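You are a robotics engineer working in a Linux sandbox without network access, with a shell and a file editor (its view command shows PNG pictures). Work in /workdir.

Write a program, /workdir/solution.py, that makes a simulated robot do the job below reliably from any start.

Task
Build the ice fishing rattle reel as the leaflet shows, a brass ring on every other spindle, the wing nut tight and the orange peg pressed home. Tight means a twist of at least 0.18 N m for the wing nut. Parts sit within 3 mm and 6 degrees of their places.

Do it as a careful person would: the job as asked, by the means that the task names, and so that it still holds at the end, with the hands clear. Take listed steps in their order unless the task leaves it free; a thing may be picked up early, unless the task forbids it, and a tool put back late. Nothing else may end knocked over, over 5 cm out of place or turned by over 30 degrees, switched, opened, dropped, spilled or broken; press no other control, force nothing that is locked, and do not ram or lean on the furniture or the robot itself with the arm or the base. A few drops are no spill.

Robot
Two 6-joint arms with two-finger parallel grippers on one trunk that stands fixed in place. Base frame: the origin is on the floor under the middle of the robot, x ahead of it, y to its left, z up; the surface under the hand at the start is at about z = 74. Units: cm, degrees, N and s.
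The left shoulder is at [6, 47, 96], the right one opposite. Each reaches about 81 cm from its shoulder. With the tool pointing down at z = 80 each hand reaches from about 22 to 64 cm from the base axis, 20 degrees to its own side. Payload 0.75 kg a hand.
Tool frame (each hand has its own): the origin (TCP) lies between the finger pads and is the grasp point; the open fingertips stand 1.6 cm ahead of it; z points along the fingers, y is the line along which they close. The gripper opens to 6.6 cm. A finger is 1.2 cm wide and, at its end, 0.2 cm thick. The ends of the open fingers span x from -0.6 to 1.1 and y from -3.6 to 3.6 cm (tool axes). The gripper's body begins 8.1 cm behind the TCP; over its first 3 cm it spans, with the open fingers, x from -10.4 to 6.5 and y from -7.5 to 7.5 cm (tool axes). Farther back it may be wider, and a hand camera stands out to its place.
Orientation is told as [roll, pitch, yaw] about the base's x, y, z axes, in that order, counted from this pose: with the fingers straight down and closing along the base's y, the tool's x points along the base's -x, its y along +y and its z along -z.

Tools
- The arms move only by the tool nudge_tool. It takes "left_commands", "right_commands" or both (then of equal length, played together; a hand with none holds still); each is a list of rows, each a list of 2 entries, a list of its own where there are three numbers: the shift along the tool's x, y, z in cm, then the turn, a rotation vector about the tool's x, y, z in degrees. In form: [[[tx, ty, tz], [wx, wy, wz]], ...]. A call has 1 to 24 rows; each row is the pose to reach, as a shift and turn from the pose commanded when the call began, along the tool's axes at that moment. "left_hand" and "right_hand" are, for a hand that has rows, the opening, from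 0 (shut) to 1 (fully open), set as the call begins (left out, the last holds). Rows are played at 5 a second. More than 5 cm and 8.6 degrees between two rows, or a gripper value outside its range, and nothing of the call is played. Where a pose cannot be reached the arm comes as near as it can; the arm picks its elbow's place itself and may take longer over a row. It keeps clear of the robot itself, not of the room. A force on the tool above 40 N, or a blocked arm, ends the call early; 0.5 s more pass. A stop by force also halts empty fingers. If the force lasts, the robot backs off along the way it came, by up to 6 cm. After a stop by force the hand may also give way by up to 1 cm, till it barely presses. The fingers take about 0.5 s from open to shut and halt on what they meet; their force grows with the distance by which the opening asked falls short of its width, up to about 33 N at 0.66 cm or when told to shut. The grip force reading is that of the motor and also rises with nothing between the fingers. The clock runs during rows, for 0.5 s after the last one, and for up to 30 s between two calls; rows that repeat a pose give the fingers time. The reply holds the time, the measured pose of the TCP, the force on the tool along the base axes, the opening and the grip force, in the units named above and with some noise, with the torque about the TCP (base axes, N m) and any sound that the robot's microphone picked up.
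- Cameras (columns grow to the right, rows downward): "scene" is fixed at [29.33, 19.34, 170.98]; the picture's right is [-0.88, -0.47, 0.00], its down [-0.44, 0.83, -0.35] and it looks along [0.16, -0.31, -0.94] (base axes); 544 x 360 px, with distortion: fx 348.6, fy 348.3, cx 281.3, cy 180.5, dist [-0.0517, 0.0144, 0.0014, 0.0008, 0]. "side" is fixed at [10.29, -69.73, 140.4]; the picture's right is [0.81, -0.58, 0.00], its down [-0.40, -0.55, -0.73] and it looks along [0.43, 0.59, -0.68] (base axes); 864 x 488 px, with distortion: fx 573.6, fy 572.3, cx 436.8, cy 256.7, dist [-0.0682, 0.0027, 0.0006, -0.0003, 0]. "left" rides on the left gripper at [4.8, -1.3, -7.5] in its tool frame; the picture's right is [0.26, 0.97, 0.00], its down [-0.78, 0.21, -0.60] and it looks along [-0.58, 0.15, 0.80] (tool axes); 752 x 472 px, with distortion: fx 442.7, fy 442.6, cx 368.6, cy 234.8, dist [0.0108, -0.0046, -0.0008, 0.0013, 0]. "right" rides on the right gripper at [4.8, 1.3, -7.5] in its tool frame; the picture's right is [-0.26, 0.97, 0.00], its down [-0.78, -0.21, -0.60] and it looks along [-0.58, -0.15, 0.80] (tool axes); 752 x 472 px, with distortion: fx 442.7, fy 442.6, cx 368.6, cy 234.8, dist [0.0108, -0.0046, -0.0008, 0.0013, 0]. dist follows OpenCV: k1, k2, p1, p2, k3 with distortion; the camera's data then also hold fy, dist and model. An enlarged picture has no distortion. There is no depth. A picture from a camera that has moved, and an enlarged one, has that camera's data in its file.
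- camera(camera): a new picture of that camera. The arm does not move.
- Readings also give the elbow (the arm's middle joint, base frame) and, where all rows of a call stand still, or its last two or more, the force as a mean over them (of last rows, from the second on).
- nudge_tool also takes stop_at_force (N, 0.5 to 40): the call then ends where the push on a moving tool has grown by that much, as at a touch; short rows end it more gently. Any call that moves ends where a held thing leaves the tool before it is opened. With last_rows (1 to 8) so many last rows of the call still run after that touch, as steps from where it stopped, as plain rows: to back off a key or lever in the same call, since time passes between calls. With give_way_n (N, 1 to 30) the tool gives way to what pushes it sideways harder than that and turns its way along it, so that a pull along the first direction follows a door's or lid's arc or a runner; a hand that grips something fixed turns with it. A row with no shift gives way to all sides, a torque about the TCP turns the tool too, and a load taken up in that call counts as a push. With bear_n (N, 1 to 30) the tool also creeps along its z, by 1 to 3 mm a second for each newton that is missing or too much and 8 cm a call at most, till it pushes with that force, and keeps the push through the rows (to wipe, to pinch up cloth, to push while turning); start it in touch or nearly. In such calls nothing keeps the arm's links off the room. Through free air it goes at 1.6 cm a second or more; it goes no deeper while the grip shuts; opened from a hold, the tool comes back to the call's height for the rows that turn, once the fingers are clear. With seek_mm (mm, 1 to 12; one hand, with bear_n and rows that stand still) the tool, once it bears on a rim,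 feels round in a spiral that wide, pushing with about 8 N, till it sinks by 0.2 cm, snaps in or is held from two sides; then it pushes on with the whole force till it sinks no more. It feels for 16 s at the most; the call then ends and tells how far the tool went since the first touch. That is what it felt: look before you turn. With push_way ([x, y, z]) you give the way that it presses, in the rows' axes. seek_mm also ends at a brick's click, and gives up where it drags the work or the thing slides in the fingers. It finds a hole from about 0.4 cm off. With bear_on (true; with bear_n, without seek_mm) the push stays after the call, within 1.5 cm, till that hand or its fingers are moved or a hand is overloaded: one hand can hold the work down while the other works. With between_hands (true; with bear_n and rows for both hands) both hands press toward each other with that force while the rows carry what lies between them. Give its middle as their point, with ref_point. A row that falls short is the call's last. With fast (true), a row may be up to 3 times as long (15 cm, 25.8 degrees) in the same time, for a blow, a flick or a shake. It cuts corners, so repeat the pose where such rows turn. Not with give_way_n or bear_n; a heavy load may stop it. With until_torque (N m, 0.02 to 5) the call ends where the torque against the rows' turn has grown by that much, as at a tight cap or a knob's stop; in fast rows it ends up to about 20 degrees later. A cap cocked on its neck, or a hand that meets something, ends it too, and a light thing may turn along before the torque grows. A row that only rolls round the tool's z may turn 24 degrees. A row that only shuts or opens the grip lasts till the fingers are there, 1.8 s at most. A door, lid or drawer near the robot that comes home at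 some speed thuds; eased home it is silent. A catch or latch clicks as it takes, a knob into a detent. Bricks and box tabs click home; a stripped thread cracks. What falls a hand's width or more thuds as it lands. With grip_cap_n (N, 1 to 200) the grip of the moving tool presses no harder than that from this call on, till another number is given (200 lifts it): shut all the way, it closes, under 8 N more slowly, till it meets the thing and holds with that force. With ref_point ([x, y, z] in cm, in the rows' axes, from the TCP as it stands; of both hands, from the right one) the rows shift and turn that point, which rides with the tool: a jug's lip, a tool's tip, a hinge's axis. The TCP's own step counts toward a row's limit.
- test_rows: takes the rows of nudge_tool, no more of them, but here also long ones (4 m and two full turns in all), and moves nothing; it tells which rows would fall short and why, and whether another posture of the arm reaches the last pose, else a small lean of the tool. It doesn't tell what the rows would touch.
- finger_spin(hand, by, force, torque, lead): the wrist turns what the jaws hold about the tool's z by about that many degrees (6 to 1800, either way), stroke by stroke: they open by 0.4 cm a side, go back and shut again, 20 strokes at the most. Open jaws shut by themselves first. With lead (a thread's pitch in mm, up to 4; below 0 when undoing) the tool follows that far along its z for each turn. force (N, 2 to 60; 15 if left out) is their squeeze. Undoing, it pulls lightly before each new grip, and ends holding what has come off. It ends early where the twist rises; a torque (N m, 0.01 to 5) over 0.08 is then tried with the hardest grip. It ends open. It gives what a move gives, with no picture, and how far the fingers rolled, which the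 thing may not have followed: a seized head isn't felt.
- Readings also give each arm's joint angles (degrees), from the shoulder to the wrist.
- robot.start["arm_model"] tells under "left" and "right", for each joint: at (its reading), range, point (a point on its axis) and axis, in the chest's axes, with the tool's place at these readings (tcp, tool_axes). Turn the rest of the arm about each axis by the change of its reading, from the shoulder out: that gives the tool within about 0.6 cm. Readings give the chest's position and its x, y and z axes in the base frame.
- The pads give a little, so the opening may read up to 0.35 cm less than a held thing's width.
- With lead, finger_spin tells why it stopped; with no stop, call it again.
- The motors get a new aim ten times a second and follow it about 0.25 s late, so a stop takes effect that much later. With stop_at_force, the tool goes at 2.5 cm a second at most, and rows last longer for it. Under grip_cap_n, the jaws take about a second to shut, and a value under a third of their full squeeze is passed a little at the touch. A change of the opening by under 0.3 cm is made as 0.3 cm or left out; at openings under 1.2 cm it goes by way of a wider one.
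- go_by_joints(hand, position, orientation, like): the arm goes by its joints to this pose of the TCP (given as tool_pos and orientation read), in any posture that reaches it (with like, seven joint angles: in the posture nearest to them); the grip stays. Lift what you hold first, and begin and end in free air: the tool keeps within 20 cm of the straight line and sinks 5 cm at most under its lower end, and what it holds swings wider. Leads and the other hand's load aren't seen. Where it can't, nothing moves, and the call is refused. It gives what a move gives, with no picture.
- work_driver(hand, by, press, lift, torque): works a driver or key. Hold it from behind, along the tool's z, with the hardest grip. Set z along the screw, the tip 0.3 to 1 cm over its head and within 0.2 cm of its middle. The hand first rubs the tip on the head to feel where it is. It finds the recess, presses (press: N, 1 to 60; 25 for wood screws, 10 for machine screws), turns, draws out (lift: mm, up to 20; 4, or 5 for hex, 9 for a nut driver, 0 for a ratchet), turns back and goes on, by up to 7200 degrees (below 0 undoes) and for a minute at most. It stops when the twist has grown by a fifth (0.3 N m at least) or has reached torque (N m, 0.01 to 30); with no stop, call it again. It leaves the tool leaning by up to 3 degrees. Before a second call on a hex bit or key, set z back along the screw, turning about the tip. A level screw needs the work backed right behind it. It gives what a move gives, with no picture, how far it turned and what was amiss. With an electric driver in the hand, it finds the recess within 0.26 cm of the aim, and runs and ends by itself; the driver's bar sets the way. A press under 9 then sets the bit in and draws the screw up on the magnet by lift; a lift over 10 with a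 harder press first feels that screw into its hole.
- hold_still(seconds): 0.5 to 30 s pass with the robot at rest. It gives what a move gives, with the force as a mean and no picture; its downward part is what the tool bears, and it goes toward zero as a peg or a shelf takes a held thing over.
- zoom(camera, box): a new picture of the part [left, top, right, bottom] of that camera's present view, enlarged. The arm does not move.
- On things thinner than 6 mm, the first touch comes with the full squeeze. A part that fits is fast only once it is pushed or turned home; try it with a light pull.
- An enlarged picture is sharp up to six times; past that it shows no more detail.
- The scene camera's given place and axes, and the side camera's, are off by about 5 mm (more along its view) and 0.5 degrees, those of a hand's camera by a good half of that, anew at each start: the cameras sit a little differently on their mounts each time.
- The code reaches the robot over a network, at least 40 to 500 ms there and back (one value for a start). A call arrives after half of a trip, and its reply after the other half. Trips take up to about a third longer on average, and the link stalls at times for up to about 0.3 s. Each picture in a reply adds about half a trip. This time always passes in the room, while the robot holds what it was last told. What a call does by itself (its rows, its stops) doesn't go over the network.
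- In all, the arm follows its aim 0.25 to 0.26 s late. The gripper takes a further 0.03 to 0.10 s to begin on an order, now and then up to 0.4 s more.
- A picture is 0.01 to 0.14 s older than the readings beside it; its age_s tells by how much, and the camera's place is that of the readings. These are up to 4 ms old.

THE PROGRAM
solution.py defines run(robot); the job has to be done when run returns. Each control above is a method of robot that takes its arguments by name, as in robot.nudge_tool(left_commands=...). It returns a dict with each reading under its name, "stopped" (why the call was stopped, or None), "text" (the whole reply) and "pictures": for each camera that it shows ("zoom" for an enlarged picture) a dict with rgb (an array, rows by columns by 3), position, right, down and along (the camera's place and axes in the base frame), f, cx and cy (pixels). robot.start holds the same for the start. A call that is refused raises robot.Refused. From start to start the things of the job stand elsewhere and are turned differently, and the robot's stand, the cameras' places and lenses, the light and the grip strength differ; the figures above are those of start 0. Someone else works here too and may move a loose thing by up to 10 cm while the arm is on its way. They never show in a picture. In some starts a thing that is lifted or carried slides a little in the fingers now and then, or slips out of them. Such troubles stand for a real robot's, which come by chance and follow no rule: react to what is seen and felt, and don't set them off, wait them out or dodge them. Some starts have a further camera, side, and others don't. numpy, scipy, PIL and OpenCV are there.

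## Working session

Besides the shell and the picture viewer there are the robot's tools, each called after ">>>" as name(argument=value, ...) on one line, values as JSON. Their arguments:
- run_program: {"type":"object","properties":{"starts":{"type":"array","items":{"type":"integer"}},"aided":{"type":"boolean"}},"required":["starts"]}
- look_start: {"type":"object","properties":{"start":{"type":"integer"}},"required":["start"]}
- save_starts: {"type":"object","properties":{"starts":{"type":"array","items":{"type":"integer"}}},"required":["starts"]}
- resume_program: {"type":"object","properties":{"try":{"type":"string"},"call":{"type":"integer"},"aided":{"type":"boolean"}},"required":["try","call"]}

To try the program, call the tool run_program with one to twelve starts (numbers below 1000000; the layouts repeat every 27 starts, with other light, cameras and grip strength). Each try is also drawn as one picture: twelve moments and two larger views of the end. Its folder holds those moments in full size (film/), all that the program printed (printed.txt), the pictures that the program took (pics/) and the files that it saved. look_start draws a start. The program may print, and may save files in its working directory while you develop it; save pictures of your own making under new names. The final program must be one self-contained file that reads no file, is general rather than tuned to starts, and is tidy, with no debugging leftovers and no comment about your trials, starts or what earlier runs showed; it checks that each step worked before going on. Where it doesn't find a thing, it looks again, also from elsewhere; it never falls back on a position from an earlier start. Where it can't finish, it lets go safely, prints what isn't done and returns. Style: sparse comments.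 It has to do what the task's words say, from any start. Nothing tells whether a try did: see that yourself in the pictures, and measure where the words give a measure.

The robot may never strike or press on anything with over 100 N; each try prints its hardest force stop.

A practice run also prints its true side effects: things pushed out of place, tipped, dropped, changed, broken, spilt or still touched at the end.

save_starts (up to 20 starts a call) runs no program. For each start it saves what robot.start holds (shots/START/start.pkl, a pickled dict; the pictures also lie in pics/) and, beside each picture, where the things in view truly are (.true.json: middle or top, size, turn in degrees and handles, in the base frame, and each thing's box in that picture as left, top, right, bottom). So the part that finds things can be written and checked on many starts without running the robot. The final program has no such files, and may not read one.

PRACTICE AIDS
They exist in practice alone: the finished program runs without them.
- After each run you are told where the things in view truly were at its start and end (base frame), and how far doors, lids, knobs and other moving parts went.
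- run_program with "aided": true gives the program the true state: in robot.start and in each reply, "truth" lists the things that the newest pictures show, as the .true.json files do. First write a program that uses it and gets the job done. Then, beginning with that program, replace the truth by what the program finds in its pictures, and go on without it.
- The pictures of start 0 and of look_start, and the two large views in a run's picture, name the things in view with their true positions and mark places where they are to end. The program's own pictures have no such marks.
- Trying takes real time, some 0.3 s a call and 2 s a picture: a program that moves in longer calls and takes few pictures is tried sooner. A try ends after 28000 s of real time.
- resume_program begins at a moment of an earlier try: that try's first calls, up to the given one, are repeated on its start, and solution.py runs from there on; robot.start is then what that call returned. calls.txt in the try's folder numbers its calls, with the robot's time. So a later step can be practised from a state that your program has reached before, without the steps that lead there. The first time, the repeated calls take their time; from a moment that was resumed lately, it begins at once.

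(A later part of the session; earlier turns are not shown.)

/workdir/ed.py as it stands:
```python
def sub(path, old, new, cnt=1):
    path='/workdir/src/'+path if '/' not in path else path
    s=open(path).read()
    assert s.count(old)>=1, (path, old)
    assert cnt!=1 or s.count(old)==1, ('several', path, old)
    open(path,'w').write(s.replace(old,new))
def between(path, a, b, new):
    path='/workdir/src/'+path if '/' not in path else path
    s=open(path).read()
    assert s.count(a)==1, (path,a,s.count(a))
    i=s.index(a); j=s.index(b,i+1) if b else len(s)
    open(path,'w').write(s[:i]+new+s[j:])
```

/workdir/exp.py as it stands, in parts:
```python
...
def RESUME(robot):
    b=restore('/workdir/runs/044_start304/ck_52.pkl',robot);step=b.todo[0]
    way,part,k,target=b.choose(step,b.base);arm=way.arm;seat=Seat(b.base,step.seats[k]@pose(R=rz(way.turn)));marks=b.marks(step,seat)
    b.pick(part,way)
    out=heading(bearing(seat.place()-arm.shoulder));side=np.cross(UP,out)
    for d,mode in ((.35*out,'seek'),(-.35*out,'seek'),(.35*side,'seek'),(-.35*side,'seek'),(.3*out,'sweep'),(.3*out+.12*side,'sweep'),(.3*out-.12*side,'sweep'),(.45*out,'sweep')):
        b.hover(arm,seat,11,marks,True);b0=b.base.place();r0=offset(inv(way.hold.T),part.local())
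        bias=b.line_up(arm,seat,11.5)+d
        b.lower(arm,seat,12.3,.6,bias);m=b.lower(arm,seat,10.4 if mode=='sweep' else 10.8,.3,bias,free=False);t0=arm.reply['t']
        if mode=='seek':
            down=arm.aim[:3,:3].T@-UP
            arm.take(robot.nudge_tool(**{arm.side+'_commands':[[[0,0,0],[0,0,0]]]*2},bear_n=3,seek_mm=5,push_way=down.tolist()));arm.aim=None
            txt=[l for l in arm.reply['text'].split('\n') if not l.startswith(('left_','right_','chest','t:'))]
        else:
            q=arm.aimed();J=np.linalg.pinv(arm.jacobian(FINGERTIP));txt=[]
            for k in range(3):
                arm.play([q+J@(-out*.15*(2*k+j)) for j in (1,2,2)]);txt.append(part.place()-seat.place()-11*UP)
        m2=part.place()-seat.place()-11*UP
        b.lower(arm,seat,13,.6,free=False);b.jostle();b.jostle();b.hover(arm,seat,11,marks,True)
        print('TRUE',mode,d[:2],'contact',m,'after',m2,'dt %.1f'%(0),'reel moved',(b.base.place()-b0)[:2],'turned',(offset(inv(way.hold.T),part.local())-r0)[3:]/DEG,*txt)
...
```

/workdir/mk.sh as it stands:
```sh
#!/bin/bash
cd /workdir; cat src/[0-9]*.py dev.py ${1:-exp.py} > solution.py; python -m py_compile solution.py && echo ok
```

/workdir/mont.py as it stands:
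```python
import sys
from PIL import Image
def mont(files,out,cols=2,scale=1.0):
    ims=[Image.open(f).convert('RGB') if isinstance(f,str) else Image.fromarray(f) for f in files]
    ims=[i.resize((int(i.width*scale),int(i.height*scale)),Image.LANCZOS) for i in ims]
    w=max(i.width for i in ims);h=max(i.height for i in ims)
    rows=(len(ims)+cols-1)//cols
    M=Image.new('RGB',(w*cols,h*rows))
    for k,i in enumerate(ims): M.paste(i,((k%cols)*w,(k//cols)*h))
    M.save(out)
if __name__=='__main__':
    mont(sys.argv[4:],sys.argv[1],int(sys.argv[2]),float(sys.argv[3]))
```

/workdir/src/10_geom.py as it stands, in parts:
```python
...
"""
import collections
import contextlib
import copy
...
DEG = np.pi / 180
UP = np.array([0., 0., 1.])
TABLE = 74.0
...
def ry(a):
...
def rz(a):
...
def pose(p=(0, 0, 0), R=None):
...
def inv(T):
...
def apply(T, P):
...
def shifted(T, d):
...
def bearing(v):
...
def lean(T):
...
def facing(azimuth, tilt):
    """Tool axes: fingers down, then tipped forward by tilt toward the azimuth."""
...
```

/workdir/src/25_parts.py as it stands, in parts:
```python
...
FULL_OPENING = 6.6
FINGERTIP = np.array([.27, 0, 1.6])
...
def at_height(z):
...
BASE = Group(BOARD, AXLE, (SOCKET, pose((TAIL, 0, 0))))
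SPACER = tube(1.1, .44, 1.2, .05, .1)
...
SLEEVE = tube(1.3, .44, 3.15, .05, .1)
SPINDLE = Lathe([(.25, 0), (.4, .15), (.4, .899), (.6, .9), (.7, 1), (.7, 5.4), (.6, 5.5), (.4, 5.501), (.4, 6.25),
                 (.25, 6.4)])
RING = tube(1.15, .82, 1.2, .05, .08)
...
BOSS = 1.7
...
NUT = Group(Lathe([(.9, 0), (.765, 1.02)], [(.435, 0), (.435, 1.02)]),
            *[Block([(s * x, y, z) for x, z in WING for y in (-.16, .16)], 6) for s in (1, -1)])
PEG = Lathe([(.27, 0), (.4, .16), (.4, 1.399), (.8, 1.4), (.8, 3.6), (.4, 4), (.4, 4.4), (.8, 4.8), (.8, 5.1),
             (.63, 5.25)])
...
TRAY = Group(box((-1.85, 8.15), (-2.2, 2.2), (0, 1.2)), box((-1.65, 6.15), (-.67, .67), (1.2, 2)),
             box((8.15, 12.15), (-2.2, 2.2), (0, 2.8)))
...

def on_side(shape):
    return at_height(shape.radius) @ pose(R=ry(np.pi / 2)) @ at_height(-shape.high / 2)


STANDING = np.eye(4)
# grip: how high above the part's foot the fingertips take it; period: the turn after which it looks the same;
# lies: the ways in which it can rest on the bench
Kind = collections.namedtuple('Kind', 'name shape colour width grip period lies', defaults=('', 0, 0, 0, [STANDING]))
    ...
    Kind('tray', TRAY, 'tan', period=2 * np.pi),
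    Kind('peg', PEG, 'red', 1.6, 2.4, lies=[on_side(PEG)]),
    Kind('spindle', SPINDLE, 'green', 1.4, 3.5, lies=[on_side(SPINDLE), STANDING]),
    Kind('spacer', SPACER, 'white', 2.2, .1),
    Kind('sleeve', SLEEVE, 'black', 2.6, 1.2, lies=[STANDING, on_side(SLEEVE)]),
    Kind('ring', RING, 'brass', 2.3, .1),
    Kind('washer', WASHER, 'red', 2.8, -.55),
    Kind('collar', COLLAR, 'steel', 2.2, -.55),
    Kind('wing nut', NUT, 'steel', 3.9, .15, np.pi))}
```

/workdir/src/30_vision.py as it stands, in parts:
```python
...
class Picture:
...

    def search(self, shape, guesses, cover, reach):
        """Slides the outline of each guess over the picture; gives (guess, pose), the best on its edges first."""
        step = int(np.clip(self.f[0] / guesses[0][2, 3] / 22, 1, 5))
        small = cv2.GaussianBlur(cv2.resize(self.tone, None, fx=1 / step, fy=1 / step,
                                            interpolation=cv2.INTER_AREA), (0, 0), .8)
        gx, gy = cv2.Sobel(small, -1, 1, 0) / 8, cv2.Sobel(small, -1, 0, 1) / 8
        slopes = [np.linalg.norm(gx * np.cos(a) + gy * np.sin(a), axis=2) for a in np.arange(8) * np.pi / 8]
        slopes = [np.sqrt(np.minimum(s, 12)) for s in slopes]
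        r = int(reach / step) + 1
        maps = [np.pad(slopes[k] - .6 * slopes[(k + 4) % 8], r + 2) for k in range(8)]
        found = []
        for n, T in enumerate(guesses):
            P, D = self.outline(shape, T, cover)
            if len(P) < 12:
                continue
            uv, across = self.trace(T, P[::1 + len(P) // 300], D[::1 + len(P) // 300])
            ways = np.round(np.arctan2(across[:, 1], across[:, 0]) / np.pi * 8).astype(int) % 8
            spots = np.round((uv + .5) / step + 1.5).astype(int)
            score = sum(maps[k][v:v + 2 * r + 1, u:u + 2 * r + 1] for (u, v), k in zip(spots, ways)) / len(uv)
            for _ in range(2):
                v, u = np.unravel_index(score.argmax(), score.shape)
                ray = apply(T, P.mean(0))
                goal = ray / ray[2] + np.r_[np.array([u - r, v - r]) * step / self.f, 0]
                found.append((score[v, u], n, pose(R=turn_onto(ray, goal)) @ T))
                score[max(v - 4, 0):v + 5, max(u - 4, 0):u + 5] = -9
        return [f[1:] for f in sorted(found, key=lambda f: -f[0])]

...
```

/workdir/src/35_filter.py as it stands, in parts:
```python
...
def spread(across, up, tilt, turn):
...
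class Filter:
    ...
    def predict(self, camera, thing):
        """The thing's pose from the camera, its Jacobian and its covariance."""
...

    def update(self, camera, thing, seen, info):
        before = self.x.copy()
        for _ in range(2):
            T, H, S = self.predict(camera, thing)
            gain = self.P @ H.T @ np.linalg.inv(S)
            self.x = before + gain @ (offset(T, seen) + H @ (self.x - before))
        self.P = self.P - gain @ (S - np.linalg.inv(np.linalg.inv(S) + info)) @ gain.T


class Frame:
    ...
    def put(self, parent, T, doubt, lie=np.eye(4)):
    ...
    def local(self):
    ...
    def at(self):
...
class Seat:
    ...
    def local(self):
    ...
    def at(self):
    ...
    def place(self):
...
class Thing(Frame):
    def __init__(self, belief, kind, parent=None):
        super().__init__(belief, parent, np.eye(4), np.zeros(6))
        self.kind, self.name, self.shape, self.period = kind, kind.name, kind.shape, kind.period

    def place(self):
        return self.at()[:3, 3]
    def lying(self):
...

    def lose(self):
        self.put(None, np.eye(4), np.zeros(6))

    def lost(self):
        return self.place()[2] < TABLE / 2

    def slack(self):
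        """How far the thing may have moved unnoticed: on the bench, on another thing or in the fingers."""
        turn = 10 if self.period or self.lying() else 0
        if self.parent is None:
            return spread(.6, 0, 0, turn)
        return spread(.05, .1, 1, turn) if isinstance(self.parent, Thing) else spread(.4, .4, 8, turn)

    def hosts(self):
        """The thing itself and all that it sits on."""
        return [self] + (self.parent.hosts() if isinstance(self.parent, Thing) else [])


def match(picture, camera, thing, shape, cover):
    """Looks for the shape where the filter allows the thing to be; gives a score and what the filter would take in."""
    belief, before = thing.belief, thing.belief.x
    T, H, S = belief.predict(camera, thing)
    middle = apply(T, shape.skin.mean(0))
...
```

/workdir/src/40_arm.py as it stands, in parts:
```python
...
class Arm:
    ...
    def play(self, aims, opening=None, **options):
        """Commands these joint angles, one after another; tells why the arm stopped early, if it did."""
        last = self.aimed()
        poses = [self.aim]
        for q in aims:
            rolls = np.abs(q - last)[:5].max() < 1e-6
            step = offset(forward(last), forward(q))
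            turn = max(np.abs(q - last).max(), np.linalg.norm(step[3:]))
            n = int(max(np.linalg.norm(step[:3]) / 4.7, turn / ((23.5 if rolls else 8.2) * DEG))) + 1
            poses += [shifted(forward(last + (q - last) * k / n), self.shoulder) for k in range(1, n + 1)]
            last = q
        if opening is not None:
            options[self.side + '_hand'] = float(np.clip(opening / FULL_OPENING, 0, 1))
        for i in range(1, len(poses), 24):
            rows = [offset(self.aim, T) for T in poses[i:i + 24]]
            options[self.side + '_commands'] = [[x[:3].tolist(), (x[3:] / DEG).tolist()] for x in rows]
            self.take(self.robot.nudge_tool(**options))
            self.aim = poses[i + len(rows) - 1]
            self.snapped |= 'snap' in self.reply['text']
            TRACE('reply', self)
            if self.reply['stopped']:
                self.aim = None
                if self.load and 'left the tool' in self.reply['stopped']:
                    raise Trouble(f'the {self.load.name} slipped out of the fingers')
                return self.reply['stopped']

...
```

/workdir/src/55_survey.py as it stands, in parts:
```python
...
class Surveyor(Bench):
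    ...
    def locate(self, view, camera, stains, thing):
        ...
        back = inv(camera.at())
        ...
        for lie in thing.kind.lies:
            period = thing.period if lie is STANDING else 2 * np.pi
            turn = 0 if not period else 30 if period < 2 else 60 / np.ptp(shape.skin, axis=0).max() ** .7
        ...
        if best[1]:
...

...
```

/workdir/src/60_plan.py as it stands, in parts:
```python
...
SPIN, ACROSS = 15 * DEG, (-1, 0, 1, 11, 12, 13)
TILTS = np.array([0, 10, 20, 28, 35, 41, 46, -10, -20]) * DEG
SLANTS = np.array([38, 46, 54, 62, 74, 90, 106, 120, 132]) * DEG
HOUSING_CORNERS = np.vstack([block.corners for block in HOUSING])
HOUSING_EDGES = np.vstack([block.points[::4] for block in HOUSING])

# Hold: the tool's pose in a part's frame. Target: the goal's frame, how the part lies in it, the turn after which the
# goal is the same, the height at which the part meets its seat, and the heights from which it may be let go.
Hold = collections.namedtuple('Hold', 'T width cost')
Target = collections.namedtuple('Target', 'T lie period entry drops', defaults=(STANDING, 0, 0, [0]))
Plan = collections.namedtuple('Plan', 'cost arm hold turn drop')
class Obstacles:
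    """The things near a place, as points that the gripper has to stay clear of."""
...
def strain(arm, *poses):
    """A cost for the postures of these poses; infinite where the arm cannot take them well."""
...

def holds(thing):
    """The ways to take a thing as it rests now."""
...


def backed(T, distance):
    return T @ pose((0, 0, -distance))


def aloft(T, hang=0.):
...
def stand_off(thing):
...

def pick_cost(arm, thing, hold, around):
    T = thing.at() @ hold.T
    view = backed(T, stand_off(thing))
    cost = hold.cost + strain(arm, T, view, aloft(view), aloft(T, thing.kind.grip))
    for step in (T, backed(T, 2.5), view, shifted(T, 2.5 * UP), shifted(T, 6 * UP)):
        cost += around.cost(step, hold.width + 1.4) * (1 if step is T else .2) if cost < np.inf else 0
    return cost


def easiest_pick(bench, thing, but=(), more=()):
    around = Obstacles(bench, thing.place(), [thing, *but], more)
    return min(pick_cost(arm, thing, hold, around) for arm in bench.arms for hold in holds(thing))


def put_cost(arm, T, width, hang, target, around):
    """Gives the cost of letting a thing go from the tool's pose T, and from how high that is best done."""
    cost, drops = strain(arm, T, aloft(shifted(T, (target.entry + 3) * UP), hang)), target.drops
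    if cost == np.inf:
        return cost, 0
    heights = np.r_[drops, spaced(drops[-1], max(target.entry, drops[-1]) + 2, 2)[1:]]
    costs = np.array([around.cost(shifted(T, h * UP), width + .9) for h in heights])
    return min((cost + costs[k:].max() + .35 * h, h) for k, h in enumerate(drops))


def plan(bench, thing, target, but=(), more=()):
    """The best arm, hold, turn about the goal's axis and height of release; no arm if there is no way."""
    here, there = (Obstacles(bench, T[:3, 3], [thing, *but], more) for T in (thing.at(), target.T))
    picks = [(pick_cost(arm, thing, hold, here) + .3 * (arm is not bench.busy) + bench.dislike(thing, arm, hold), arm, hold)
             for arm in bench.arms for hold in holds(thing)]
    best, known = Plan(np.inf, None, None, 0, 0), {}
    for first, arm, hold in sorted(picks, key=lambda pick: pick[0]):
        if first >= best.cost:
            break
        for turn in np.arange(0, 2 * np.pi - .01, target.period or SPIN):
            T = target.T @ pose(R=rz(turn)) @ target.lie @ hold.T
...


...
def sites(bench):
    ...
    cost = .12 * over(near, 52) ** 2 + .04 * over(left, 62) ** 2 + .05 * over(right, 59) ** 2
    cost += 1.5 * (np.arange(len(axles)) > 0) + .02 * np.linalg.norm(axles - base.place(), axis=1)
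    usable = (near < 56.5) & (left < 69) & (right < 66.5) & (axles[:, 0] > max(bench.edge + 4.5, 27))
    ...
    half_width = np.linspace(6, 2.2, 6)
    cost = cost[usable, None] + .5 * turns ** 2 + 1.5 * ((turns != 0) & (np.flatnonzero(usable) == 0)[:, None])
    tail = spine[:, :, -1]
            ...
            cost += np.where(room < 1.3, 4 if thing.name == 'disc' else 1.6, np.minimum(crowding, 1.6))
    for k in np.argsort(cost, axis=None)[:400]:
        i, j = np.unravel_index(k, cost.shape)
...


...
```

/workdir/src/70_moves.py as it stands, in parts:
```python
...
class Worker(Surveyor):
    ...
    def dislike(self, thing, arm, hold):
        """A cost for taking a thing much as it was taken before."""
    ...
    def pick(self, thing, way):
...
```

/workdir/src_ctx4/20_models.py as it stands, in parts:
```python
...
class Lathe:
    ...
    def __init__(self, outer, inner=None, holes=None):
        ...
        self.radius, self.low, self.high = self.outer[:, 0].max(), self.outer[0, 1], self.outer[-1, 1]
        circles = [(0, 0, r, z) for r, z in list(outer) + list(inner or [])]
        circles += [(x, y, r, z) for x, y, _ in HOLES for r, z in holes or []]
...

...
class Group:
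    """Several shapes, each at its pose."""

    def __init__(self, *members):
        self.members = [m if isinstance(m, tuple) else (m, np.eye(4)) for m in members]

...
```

>>> resume_program(try="044_start304", call=52)

```text
start 304: the program ran to its end; ended at 165 s after 9 calls; force stops 0; side effects: none; picture: runs/046_start304/film.png
truly, at the start (base frame, cm): reel arm middle [47.4, 13.6, 80.5], turned -65.0 degrees; nylon spacer middle [22.5, 9.4, 74.6], turned -77.0 degrees; reel disc middle [27.8, 33.8, 75.2], turned 14.0 degrees; reel disc middle [48.2, 42.6, 75.2], turned -10.0 degrees; hub sleeve middle [32.7, -7.3, 75.6], turned 103.0 degrees; cage spindle middle [36.2, -14.6, 78.5], turned -89.0 degrees; cage spindle middle [40.6, -14.5, 78.5], turned -89.0 degrees; cage spindle middle [36.3, -18.6, 78.5], turned -89.0 degrees; cage spindle middle [40.7, -18.5, 78.5], turned -89.0 degrees; cage spindle middle [36.3, -22.6, 78.5], turned -89.0 degrees; cage spindle middle [40.7, -22.5, 78.5], turned -89.0 degrees; rattle ring middle [25.2, 19.4, 74.6], turned -157.0 degrees; rattle ring middle [47.1, -11.3, 74.6], turned 27.0 degrees; rattle ring middle [28.3, -1.7, 74.6], turned 72.0 degrees; drag washer middle [25.8, -8.7, 76.2], turned -89.0 degrees; steel collar middle [25.8, -13.2, 76.2], turned -89.0 degrees
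truly, at the end (base frame, cm): reel arm middle [37.8, 0.9, 80.5], turned -64.0 degrees; nylon spacer middle [39.6, -0.2, 76.6], turned -81.0 degrees; reel disc middle [27.8, 33.8, 75.2], turned 14.0 degrees; reel disc middle [48.2, 42.6, 75.2], turned -10.0 degrees; hub sleeve middle [32.7, -7.3, 75.6], turned 103.0 degrees; cage spindle middle [36.2, -14.6, 78.5], turned -89.0 degrees; cage spindle middle [40.6, -14.5, 78.5], turned -89.0 degrees; cage spindle middle [36.3, -18.6, 78.5], turned -89.0 degrees; cage spindle middle [40.7, -18.5, 78.5], turned -89.0 degrees; cage spindle middle [36.3, -22.6, 78.5], turned -89.0 degrees; cage spindle middle [40.7, -22.5, 78.5], turned -89.0 degrees; rattle ring middle [25.2, 19.4, 74.6], turned -157.0 degrees; rattle ring middle [47.1, -11.3, 74.6], turned 27.0 degrees; rattle ring middle [28.3, -1.7, 74.6], turned 72.0 degrees; drag washer middle [25.8, -8.7, 76.2], turned -89.0 degrees; steel collar middle [25.8, -13.2, 76.2], turned -89.0 degrees
   t 164.9 heard: thud stopped in row 15 (right hand): the held thing left the tool; the commanded pose is now the measured one CRASH else final_run(robot)
    ~~~~~~^^^^^^^
  File "solution.py", line 1996, in RESUME
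    b.hover(arm,seat,11,marks,True);b0=b.base.place();r0=offset(inv(way.hold.T),part.local())
    ~~~~~~~^^^^^^^^^^^^^^^^^^^^^^^^
  File "solution.py", line 1453, in hover
    self.travel(arm, seat.at() @ at_height(entry + 2.2) @ inv(part.local()))
    ~~~~~~~~~~~^^^^^^^^^^^^^^^^^^^^^^^^^^^^^^^^^^^^^^^^^^^^^^^^^^^^^^^^^^^^^
  File "solution.py", line 1338, in travel
    arm.follow(arm.line(here, up, 2.5) + swing + arm.line(above, goal, 2.5), **options)
    ~~~~~~~~~~^^^^^^^^^^^^^^^^^^^^^^^^^^^^^^^^^^^^^^^^^^^^^^^^^^^^^^^^^^^^^^^^^^^^^^^^^
  File "solution.py", line 788, in follow
    stopped = self.play(aims + aims[-1:], opening, **options)
  File "solution.py", line 767, in play
    raise Trouble(f'the {self.load.name} slipped out of the fingers')
<run_path>.Trouble: the spacer slipped out of the fingers

 t 165 calls 61 pics 12
```

```bash
cd /workdir; grep -E "^==|MOUNT" runs/044_start305/log.txt | head -5; sed -i 's#044_start304/ck_52#044_start305/ck_67#' exp_e.py; cat exp_e.py exp_full.py > exp.py; ./mk.sh
```

```text
== call 13 t 9 pic 2 calibrate 
== call 22 t 49 pic 6 settle_reel 
== call 67 t 182 pic 13 mount 
MOUNT spacer (27,12) l tilt 35 w 2.2 drop 1 cost 1.7
== call 88 t 221 pic 17 mount disc
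ok
```

>>> resume_program(try="044_start305", call=67)

```text
start 305: the program ran to its end; ended at 469 s after 138 calls; force stops 0; side effects: rr spacer is still touched; picture: runs/047_start305/film.png
truly, at the start (base frame, cm): reel arm middle [40.2, 5.5, 80.5], turned -90.0 degrees; nylon spacer middle [26.8, 12.4, 74.6], turned -106.0 degrees; reel disc middle [35.9, 27.8, 75.2], turned -69.0 degrees; reel disc middle [53.5, 19.4, 75.2], turned 88.0 degrees; hub sleeve middle [26.0, -3.9, 75.6], turned 133.0 degrees; cage spindle middle [49.8, -19.3, 78.5], turned -104.0 degrees; cage spindle middle [54.1, -20.4, 78.5], turned -104.0 degrees; cage spindle middle [48.8, -23.2, 78.5], turned -104.0 degrees; cage spindle middle [53.1, -24.3, 78.5], turned -104.0 degrees; cage spindle middle [47.8, -27.1, 78.5], turned -104.0 degrees; cage spindle middle [52.1, -28.2, 78.5], turned -104.0 degrees; rattle ring middle [41.3, -31.9, 74.6], turned -149.0 degrees; rattle ring middle [59.0, -4.9, 74.6], turned 168.0 degrees; rattle ring middle [36.1, -33.7, 74.6], turned 115.0 degrees; drag washer middle [30.4, -10.0, 76.2], turned -94.0 degrees; steel collar middle [30.1, -14.5, 76.2], turned -94.0 degrees
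truly, at the end (base frame, cm): reel arm middle [38.2, -0.6, 80.5], turned -67.0 degrees; nylon spacer middle [36.2, 4.7, 89.8], turned -68.0 degrees; reel disc middle [35.9, 27.8, 75.2], turned -69.0 degrees; reel disc middle [53.5, 19.4, 75.2], turned 88.0 degrees; hub sleeve middle [26.0, -3.9, 75.6], turned 133.0 degrees; cage spindle middle [49.8, -19.3, 78.5], turned -104.0 degrees; cage spindle middle [54.1, -20.4, 78.5], turned -104.0 degrees; cage spindle middle [48.8, -23.2, 78.5], turned -104.0 degrees; cage spindle middle [53.1, -24.3, 78.5], turned -104.0 degrees; cage spindle middle [47.8, -27.1, 78.5], turned -104.0 degrees; cage spindle middle [52.1, -28.2, 78.5], turned -104.0 degrees; rattle ring middle [41.3, -31.9, 74.6], turned -149.0 degrees; rattle ring middle [59.0, -4.9, 74.6], turned 168.0 degrees; rattle ring middle [36.1, -33.7, 74.6], turned 115.0 degrees; drag washer middle [30.4, -10.0, 76.2], turned -94.0 degrees; steel collar middle [30.1, -14.5, 76.2], turned -94.0 degrees
TRUE seek [ 0.2  -0.29] contact [ 0.39 -0.41  0.24] after [-0.31 -0.81  0.02] dt 0.0 reel moved [ 0.03 -0.23] turned [ 0.56 -0.19  0.  ] left joints allow a turn about the tool's z of: [80.0, -270.0] the left tool went since the first touch: [-0.73, -0.41, -0.01]
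TRUE seek [-0.2   0.29] contact [-0.12  0.21  0.22] after [ 0.13  0.36 -1.83] dt 0.0 reel moved [0.07 0.31] turned [ 0.09 -0.01  0.  ] left joints allow a turn about the tool's z of: [70.0, -270.0] the left tool went since the first touch: [0.26, 0.15, -1.85] stopped in row 2 (left hand): it sank and bears again, or is held from
TRUE seek [0.29 0.2 ] contact [0.47 0.18 0.28] after [-0.16  0.29 -7.92] dt 0.0 reel moved [-0.07  0.16] turned [-0.72  1.08  0.  ] left joints allow a turn about the tool's z of: [70.0, -270.0] the left tool went since the first touch: [-0.6, 0.1, -7.97]
TRUE seek [-0.29 -0.2 ] contact [-0.19 -0.17  0.25] after [-0.28  0.07 -8.  ] dt 0.0 reel moved [-0.2  -0.02] turned [ 0.08 -0.17 -0.  ] left joints allow a turn about the tool's z of: [70.0, -270.0] the left tool went since the first touch: [-0.06, 0.19, -7.98]
TRUE sweep [ 0.17 -0.25] contact [ 0.31 -0.45  0.67] after [ 0.06 -0.13  0.09] dt 0.0 reel moved [-0.05 -0.  ] turned [ 0.15 -0.22 -0.  ] [ 0.31 -0.44  0.08] [ 0.19 -0.31  0.09] [ 0.06 -0.13  0.09]
TRUE sweep [ 0.27 -0.18] contact [ 0.46 -0.32  0.69] after [ 0.2  -0.01  0.1 ] dt 0.0 reel moved [-0.08 -0.02] turned [ 0.06 -0.01  0.  ] [ 0.46 -0.32  0.09] [ 0.32 -0.2   0.08] [ 0.2  -0.01  0.1 ]
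TRUE sweep [ 0.07 -0.31] contact [ 0.23 -0.49  0.7 ] after [-0.05 -0.23  0.09] dt 0.0 reel moved [-0.07 -0.04] turned [ 0.13 -0.17 -0.  ] [ 0.21 -0.49  0.1 ] [ 0.05 -0.32  0.09] [-0.05 -0.23  0.09]
TRUE sweep [ 0.26 -0.37] contact [ 0.48 -0.6   0.7 ] after [-0.04  0.04 -0.1 ] dt 0.0 reel moved [-0.05 -0.  ] turned [ 0.4  -0.28  0.  ] [ 0.47 -0.58  0.1 ] [ 0.26 -0.39  0.07] [-0.04  0.04 -0.1 ]  t 469 calls 205 pics 46
```

```bash
cd /workdir && python mont.py v/a.jpg 2 0.8 runs/044_start300/see0{52,53}.jpg; grep -n -E "SITE|looking|^==" runs/042_start28/log.txt | head -12 | cut -c1-110; grep -A22 "did not go on" runs/044_start300/log.txt | grep -E "MOUNT|enter|seated|MISS"
```

```text
2:== call 13 t 10 pic 2 calibrate 
3:== call 22 t 54 pic 6 settle_reel 
4:SITE [34.82  9.  ] -118 from [36.66 13.65] -88 cost 4.8
14:== call 60 t 178 pic 13 mount 
22:the reel is not where it was; looking again
34:== call 101 t 273 pic 19 mount disc
39:the disc slipped out of the fingers; looking again
45:the disc slipped out of the fingers; looking again
56:== call 154 t 375 pic 25 mount sleeve
66:== call 170 t 413 pic 28 mount spindle
75:== call 183 t 447 pic 31 mount spindle
84:== call 198 t 486 pic 34 mount spindle
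MOUNT disc (49,-40) r tilt 20 w 3 drop 0 cost 0.6
  enter disc 0 0.11
  seated disc [-0.01  0.    0.05] [-0.63 -0.34 -0.16]
MOUNT washer (26,-13) l tilt 28 w 2.8 drop 0.7 cost 3.6
  [73] MISS washer share 0.50 odd 2.7
```

View /workdir/v/a.jpg

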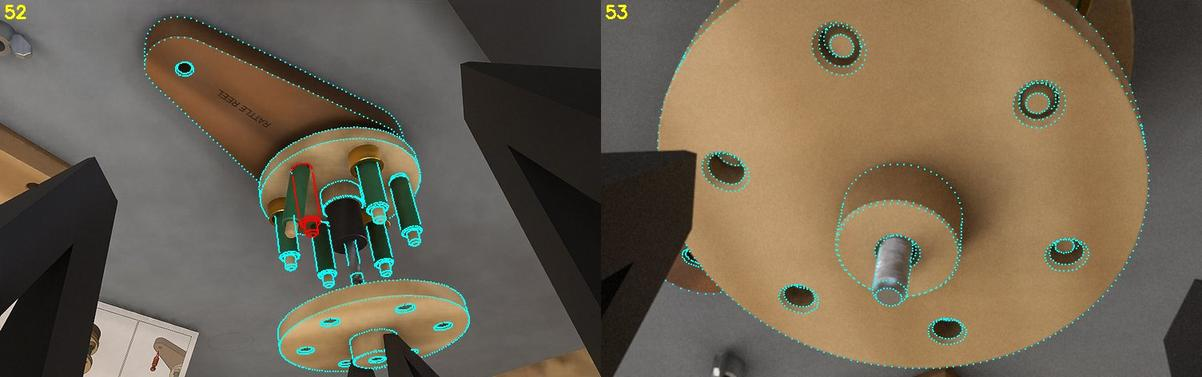

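```bash
cd /workdir && cp -r src src_ctx6
cat > e1.py <<'E'
from ed import *
# shapes
sub('20_models.py',"""        circles = [(0, 0, r, z) for r, z in list(outer)""","""        self.reversible = np.allclose(self.outer[::-1] * [1, -1] + [0, self.high], self.outer, atol=.01)
        circles = [(0, 0, r, z) for r, z in list(outer)""")
sub('20_models.py','''    """Several shapes, each at its pose."""
''','''    """Several shapes, each at its pose."""
    reversible = False
''')
between('25_parts.py','def on_side(shape):','STANDING = ','''def on_side(radius, length):
    return at_height(radius) @ pose(R=ry(np.pi / 2)) @ at_height(-length / 2)


''')
sub('25_parts.py',"lies: the ways in which it can rest on the bench","lies: the ways in which it can rest on the bench, the steadiest first")
sub('25_parts.py',"lies=[on_side(PEG)]","lies=[on_side(.8, PEG.high), STANDING]")
sub('25_parts.py',"on_side(SPINDLE)","on_side(.7, SPINDLE.high)")
sub('25_parts.py',"on_side(SLEEVE)","on_side(1.3, SLEEVE.high)")
sub('25_parts.py',"'white', 2.2, .1)","'white', 2.2, .1, lies=[STANDING, on_side(1.1, SPACER.high)])")
sub('25_parts.py',"'brass', 2.3, .1)","'brass', 2.3, .1, lies=[STANDING, on_side(1.15, RING.high)])")
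sub('25_parts.py',"3.9, .15, np.pi)","3.9, .15, np.pi, [STANDING, on_side(.85, 2) @ pose(R=rz(np.pi / 2))])")
# vision
between('30_vision.py','    def search(self','        small = ','''    def search(self, shape, guesses, cover, reach, step=None, mute=None):
        """Slides the outline of each guess over the picture; gives (guess, pose), the best on its edges first."""
        step = step or int(np.clip(self.f[0] / guesses[0][2, 3] / 22, 1, 5))
''')
sub('30_vision.py',"""        r = int(reach / step) + 1
""","""        if mute is not None:
            slopes = np.array(slopes) * (1 - cv2.resize(mute.astype('f4'), small.shape[1::-1], interpolation=cv2.INTER_AREA))
        r = int(reach / step) + 1
""")
# filter
sub('35_filter.py','''    def update(self, camera''','''    def doubt(self, frame, thing):
        """How unsure it is where the thing stands across the frame's axis."""
        return np.sqrt(np.linalg.eigvalsh(self.predict(frame, thing)[2][:2, :2])[1])

    def update(self, camera''')
sub('35_filter.py',"""kind.shape, kind.period
""","""kind.shape, kind.period
        self.last = None
""")
between('35_filter.py','    def lose(self):','    def hosts(self):','''    def lose(self):
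        self.last = self.last if self.lost() else self.at()
        self.put(None, np.eye(4), np.zeros(6))

    def lost(self):
        return self.place()[2] < TABLE / 2

    def nearest_lie(self, T):
        """Tells a pose as a lie and, as level as it can be, the frame under it."""
        flips = [np.eye(4)] + ([pose(self.shape.high * UP, ry(np.pi))] if self.shape.reversible else [])
        turns = [pose(R=rz(a)) for a in np.arange(0, 2 * np.pi, self.period or 3 * DEG)]
        return min(((lie, T @ flip @ turn @ inv(lie)) for lie in self.kind.lies for flip in flips for turn in turns),
                   key=lambda way: lean(way[1]))

    def slack(self):
        """How far the thing may have moved unnoticed: on the bench, on another thing or in the fingers."""
        turn = 10 if self.period or self.lying() else 0
        if self.parent is None:
            return spread(.6, .25, 0 if self.shape is BASE else 2, turn)
        return spread(.05, .1, 1, turn) if isinstance(self.parent, Thing) else spread(.4, .4, 8, turn)

''')
# arm
sub('40_arm.py',"""            if self.reply['stopped']:
                self.aim = None
""","""            if 'out of reach' in self.reply['text']:
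                self.aim = None
                return 'out of reach'
            if self.reply['stopped']:
                self.aim = None
""")
# plan
between('60_plan.py','TILTS = ','HOUSING_CORNERS','''TILTS = np.array([0, 10, 20, 28, 35, 41, 46, -10, -20, -30, -40]) * DEG
SLANTS = np.array([52, 44, 36, 28, 16, 0, -16, -30, -42]) * DEG
''')
sub('60_plan.py',"""# Hold: the tool's pose in a part's frame. Target: the goal's frame, how the part lies in it, the turn after which the
# goal is the same, the height at which the part meets its seat, and the heights from which it may be let go.
Hold = collections.namedtuple('Hold', 'T width cost')""","""# Hold: the tool's pose in a part's frame, the part's width there, and how much wider the fingers open.
# Target: the goal's frame, how the part lies in it, the turn after which the goal is the same, the height at which
# the part meets its seat, and the heights from which it may be let go.
Hold = collections.namedtuple('Hold', 'T width cost room', defaults=[1.4])""")
between('60_plan.py','def holds(thing):','def backed(','''def lying_holds(thing):
    """Across the part, slanted so that it can be stood up, or by its ends."""
    radius, length, T = thing.lie[2, 3], -2 * thing.lie[0, 3], thing.at()
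    ways = [(turn, way * tilt, max(thing.kind.grip + .25, length / 2), thing.kind.width, (tilt - 40 * DEG) ** 2)
            for turn, way in ((np.pi, 1), (0, -1)) for tilt in SLANTS]
    if thing.shape.reversible and length < FULL_OPENING - 1.2:
        ways += [(turn * DEG, k * SPIN, length / 2, length, 3) for turn in (90, -90) for k in range(-3, 4)]
    for turn, tilt, along, width, cost in ways:
        R = facing(bearing(T[:, 2]) + turn, tilt)
        tip = apply(T, along * UP) + R[:, 2] * (radius - .15 - .5 * abs(np.sin(tilt))) / np.cos(tilt)
        yield Hold(inv(T) @ pose(tip - R @ FINGERTIP, R), width, cost)


def standing_holds(thing):
    """From all sides and at many tilts; only across the tray's ridge can the fingertips reach under a part's foot."""
    width, height = thing.kind.width, max(thing.kind.grip, .1)
    grips = [(spin, width, height, 0) for spin in range(24)]
    if thing.parent is not None and thing.parent.shape is TRAY:
        grips = [(spin, width, thing.kind.grip, 0) if spin in ACROSS else (spin, width, height, 4) for spin in range(24)]
    if thing.shape is NUT:
        grips = [(spin, width, height, 0) for spin in (6, 18)] + [(spin, BOSS, height, 1.5) for spin in ACROSS]
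    if thing.shape is BASE:
        grips = [(spin, width, z, (z - height) / 2) for spin in range(0, 24, 2) for z in (height, 9.4, 11.5, 12.2)]
    for (spin, width, height, cost), tilt in itertools.product(grips, TILTS):
        R = facing(spin * SPIN, tilt)
        yield Hold(pose((height + .5 * abs(np.sin(tilt))) * UP - R @ FINGERTIP, R), width, cost + 2 * (tilt - 15 * DEG) ** 2)


def holds(thing):
    """The ways to take a thing as it rests now, the handiest first."""
    ways = list(lying_holds(thing) if thing.lying() else standing_holds(thing))
    return sorted(ways + [hold._replace(cost=hold.cost + 3, room=.6) for hold in ways], key=lambda hold: hold.cost)


''')
between('60_plan.py','def pick_cost(','def put_cost(','''def pick_cost(arm, thing, hold, around):
    T = thing.at() @ hold.T
    if T[2, 2] > -.5:
        return np.inf
    view = backed(T, stand_off(thing))
    cost = hold.cost + strain(arm, T, view, aloft(view), aloft(T, thing.kind.grip))
    for step in (T, backed(T, 2.5), view, shifted(T, 2.5 * UP), shifted(T, 6 * UP)):
        cost += around.cost(step, hold.width + hold.room) * (1 if step is T else .2) if cost < np.inf else 0
    return cost


def easiest_pick(bench, thing, but=(), more=()):
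    around, best = Obstacles(bench, thing.place(), [thing, *but], more), np.inf
    for hold, arm in itertools.product(holds(thing), bench.arms):
        if hold.cost < best - 1:
            best = min(best, pick_cost(arm, thing, hold, around))
    return best


def picks(bench, thing, around):
    """The ways to have a thing in hand as (cost, arm, hold), the best first."""
    if isinstance(thing.parent, Arm):
        yield 0, thing.parent, Hold(inv(thing.local()), thing.parent.width, 0)
        return
    known = []
    for hold, arm in itertools.product(holds(thing), bench.arms):
        while known and known[0][0] <= hold.cost:
            yield known.pop(0)
        cost = pick_cost(arm, thing, hold, around) + .3 * (arm is not bench.busy) + bench.dislike(thing, arm, hold)
        bisect.insort(known, (cost, arm, hold), key=lambda pick: pick[0])
    yield from known


''')
between('60_plan.py','    here, there = (Obst','        if first >= best.cost','''    here = Obstacles(bench, thing.place(), [thing, *but], more)
    there = Obstacles(bench, target.T[:3, 3], [t for t in bench.things if thing in t.hosts()] + list(but), more)
    best, known = Plan(np.inf, None, None, 0, 0), {}
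    for first, arm, hold in picks(bench, thing, here):
''')
sub('60_plan.py',"""    cost += 1.5 * (np.arange(len(axles)) > 0) + .02""","""    effort = 5 if bench.cage else 1.5
    cost += effort * (np.arange(len(axles)) > 0) + .02""")
sub('60_plan.py',"+ 1.5 * ((turns != 0)","+ effort * ((turns != 0)")
sub('60_plan.py',"for k in np.argsort(cost, axis=None)[:400]:","for k in np.argsort(cost, axis=None)[:2000]:")
sub('10_geom.py',"import collections\n","import bisect\nimport collections\n")
sub('55_survey.py',"period = thing.period if lie is STANDING else 2 * np.pi","period = thing.period if lie is STANDING else np.pi if thing.shape.reversible else 2 * np.pi")
E
python e1.py; python -V; grep -h -A3 "enter disc" runs/044_*/log.txt | grep "lower 0.00" | awk '{print $NF}' | tr '\n' ' '; grep -h "out of reach" runs/044_*/log.txt | wc -l;  grep -c "out of reach" runs/044_*/log.txt | tr '\n' ' '
```

```text
Python 3.13.15
0.48] 0.42] 0.15] 0.02] 0.09] 0.14] 0.08] 0.19] -0.03] 0.06] 23
runs/044_start300/log.txt:0 runs/044_start301/log.txt:0 runs/044_start302/log.txt:0 runs/044_start303/log.txt:0 runs/044_start304/log.txt:0 runs/044_start305/log.txt:0 runs/044_start306/log.txt:1 runs/044_start307/log.txt:22 runs/044_start308/log.txt:0 
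```

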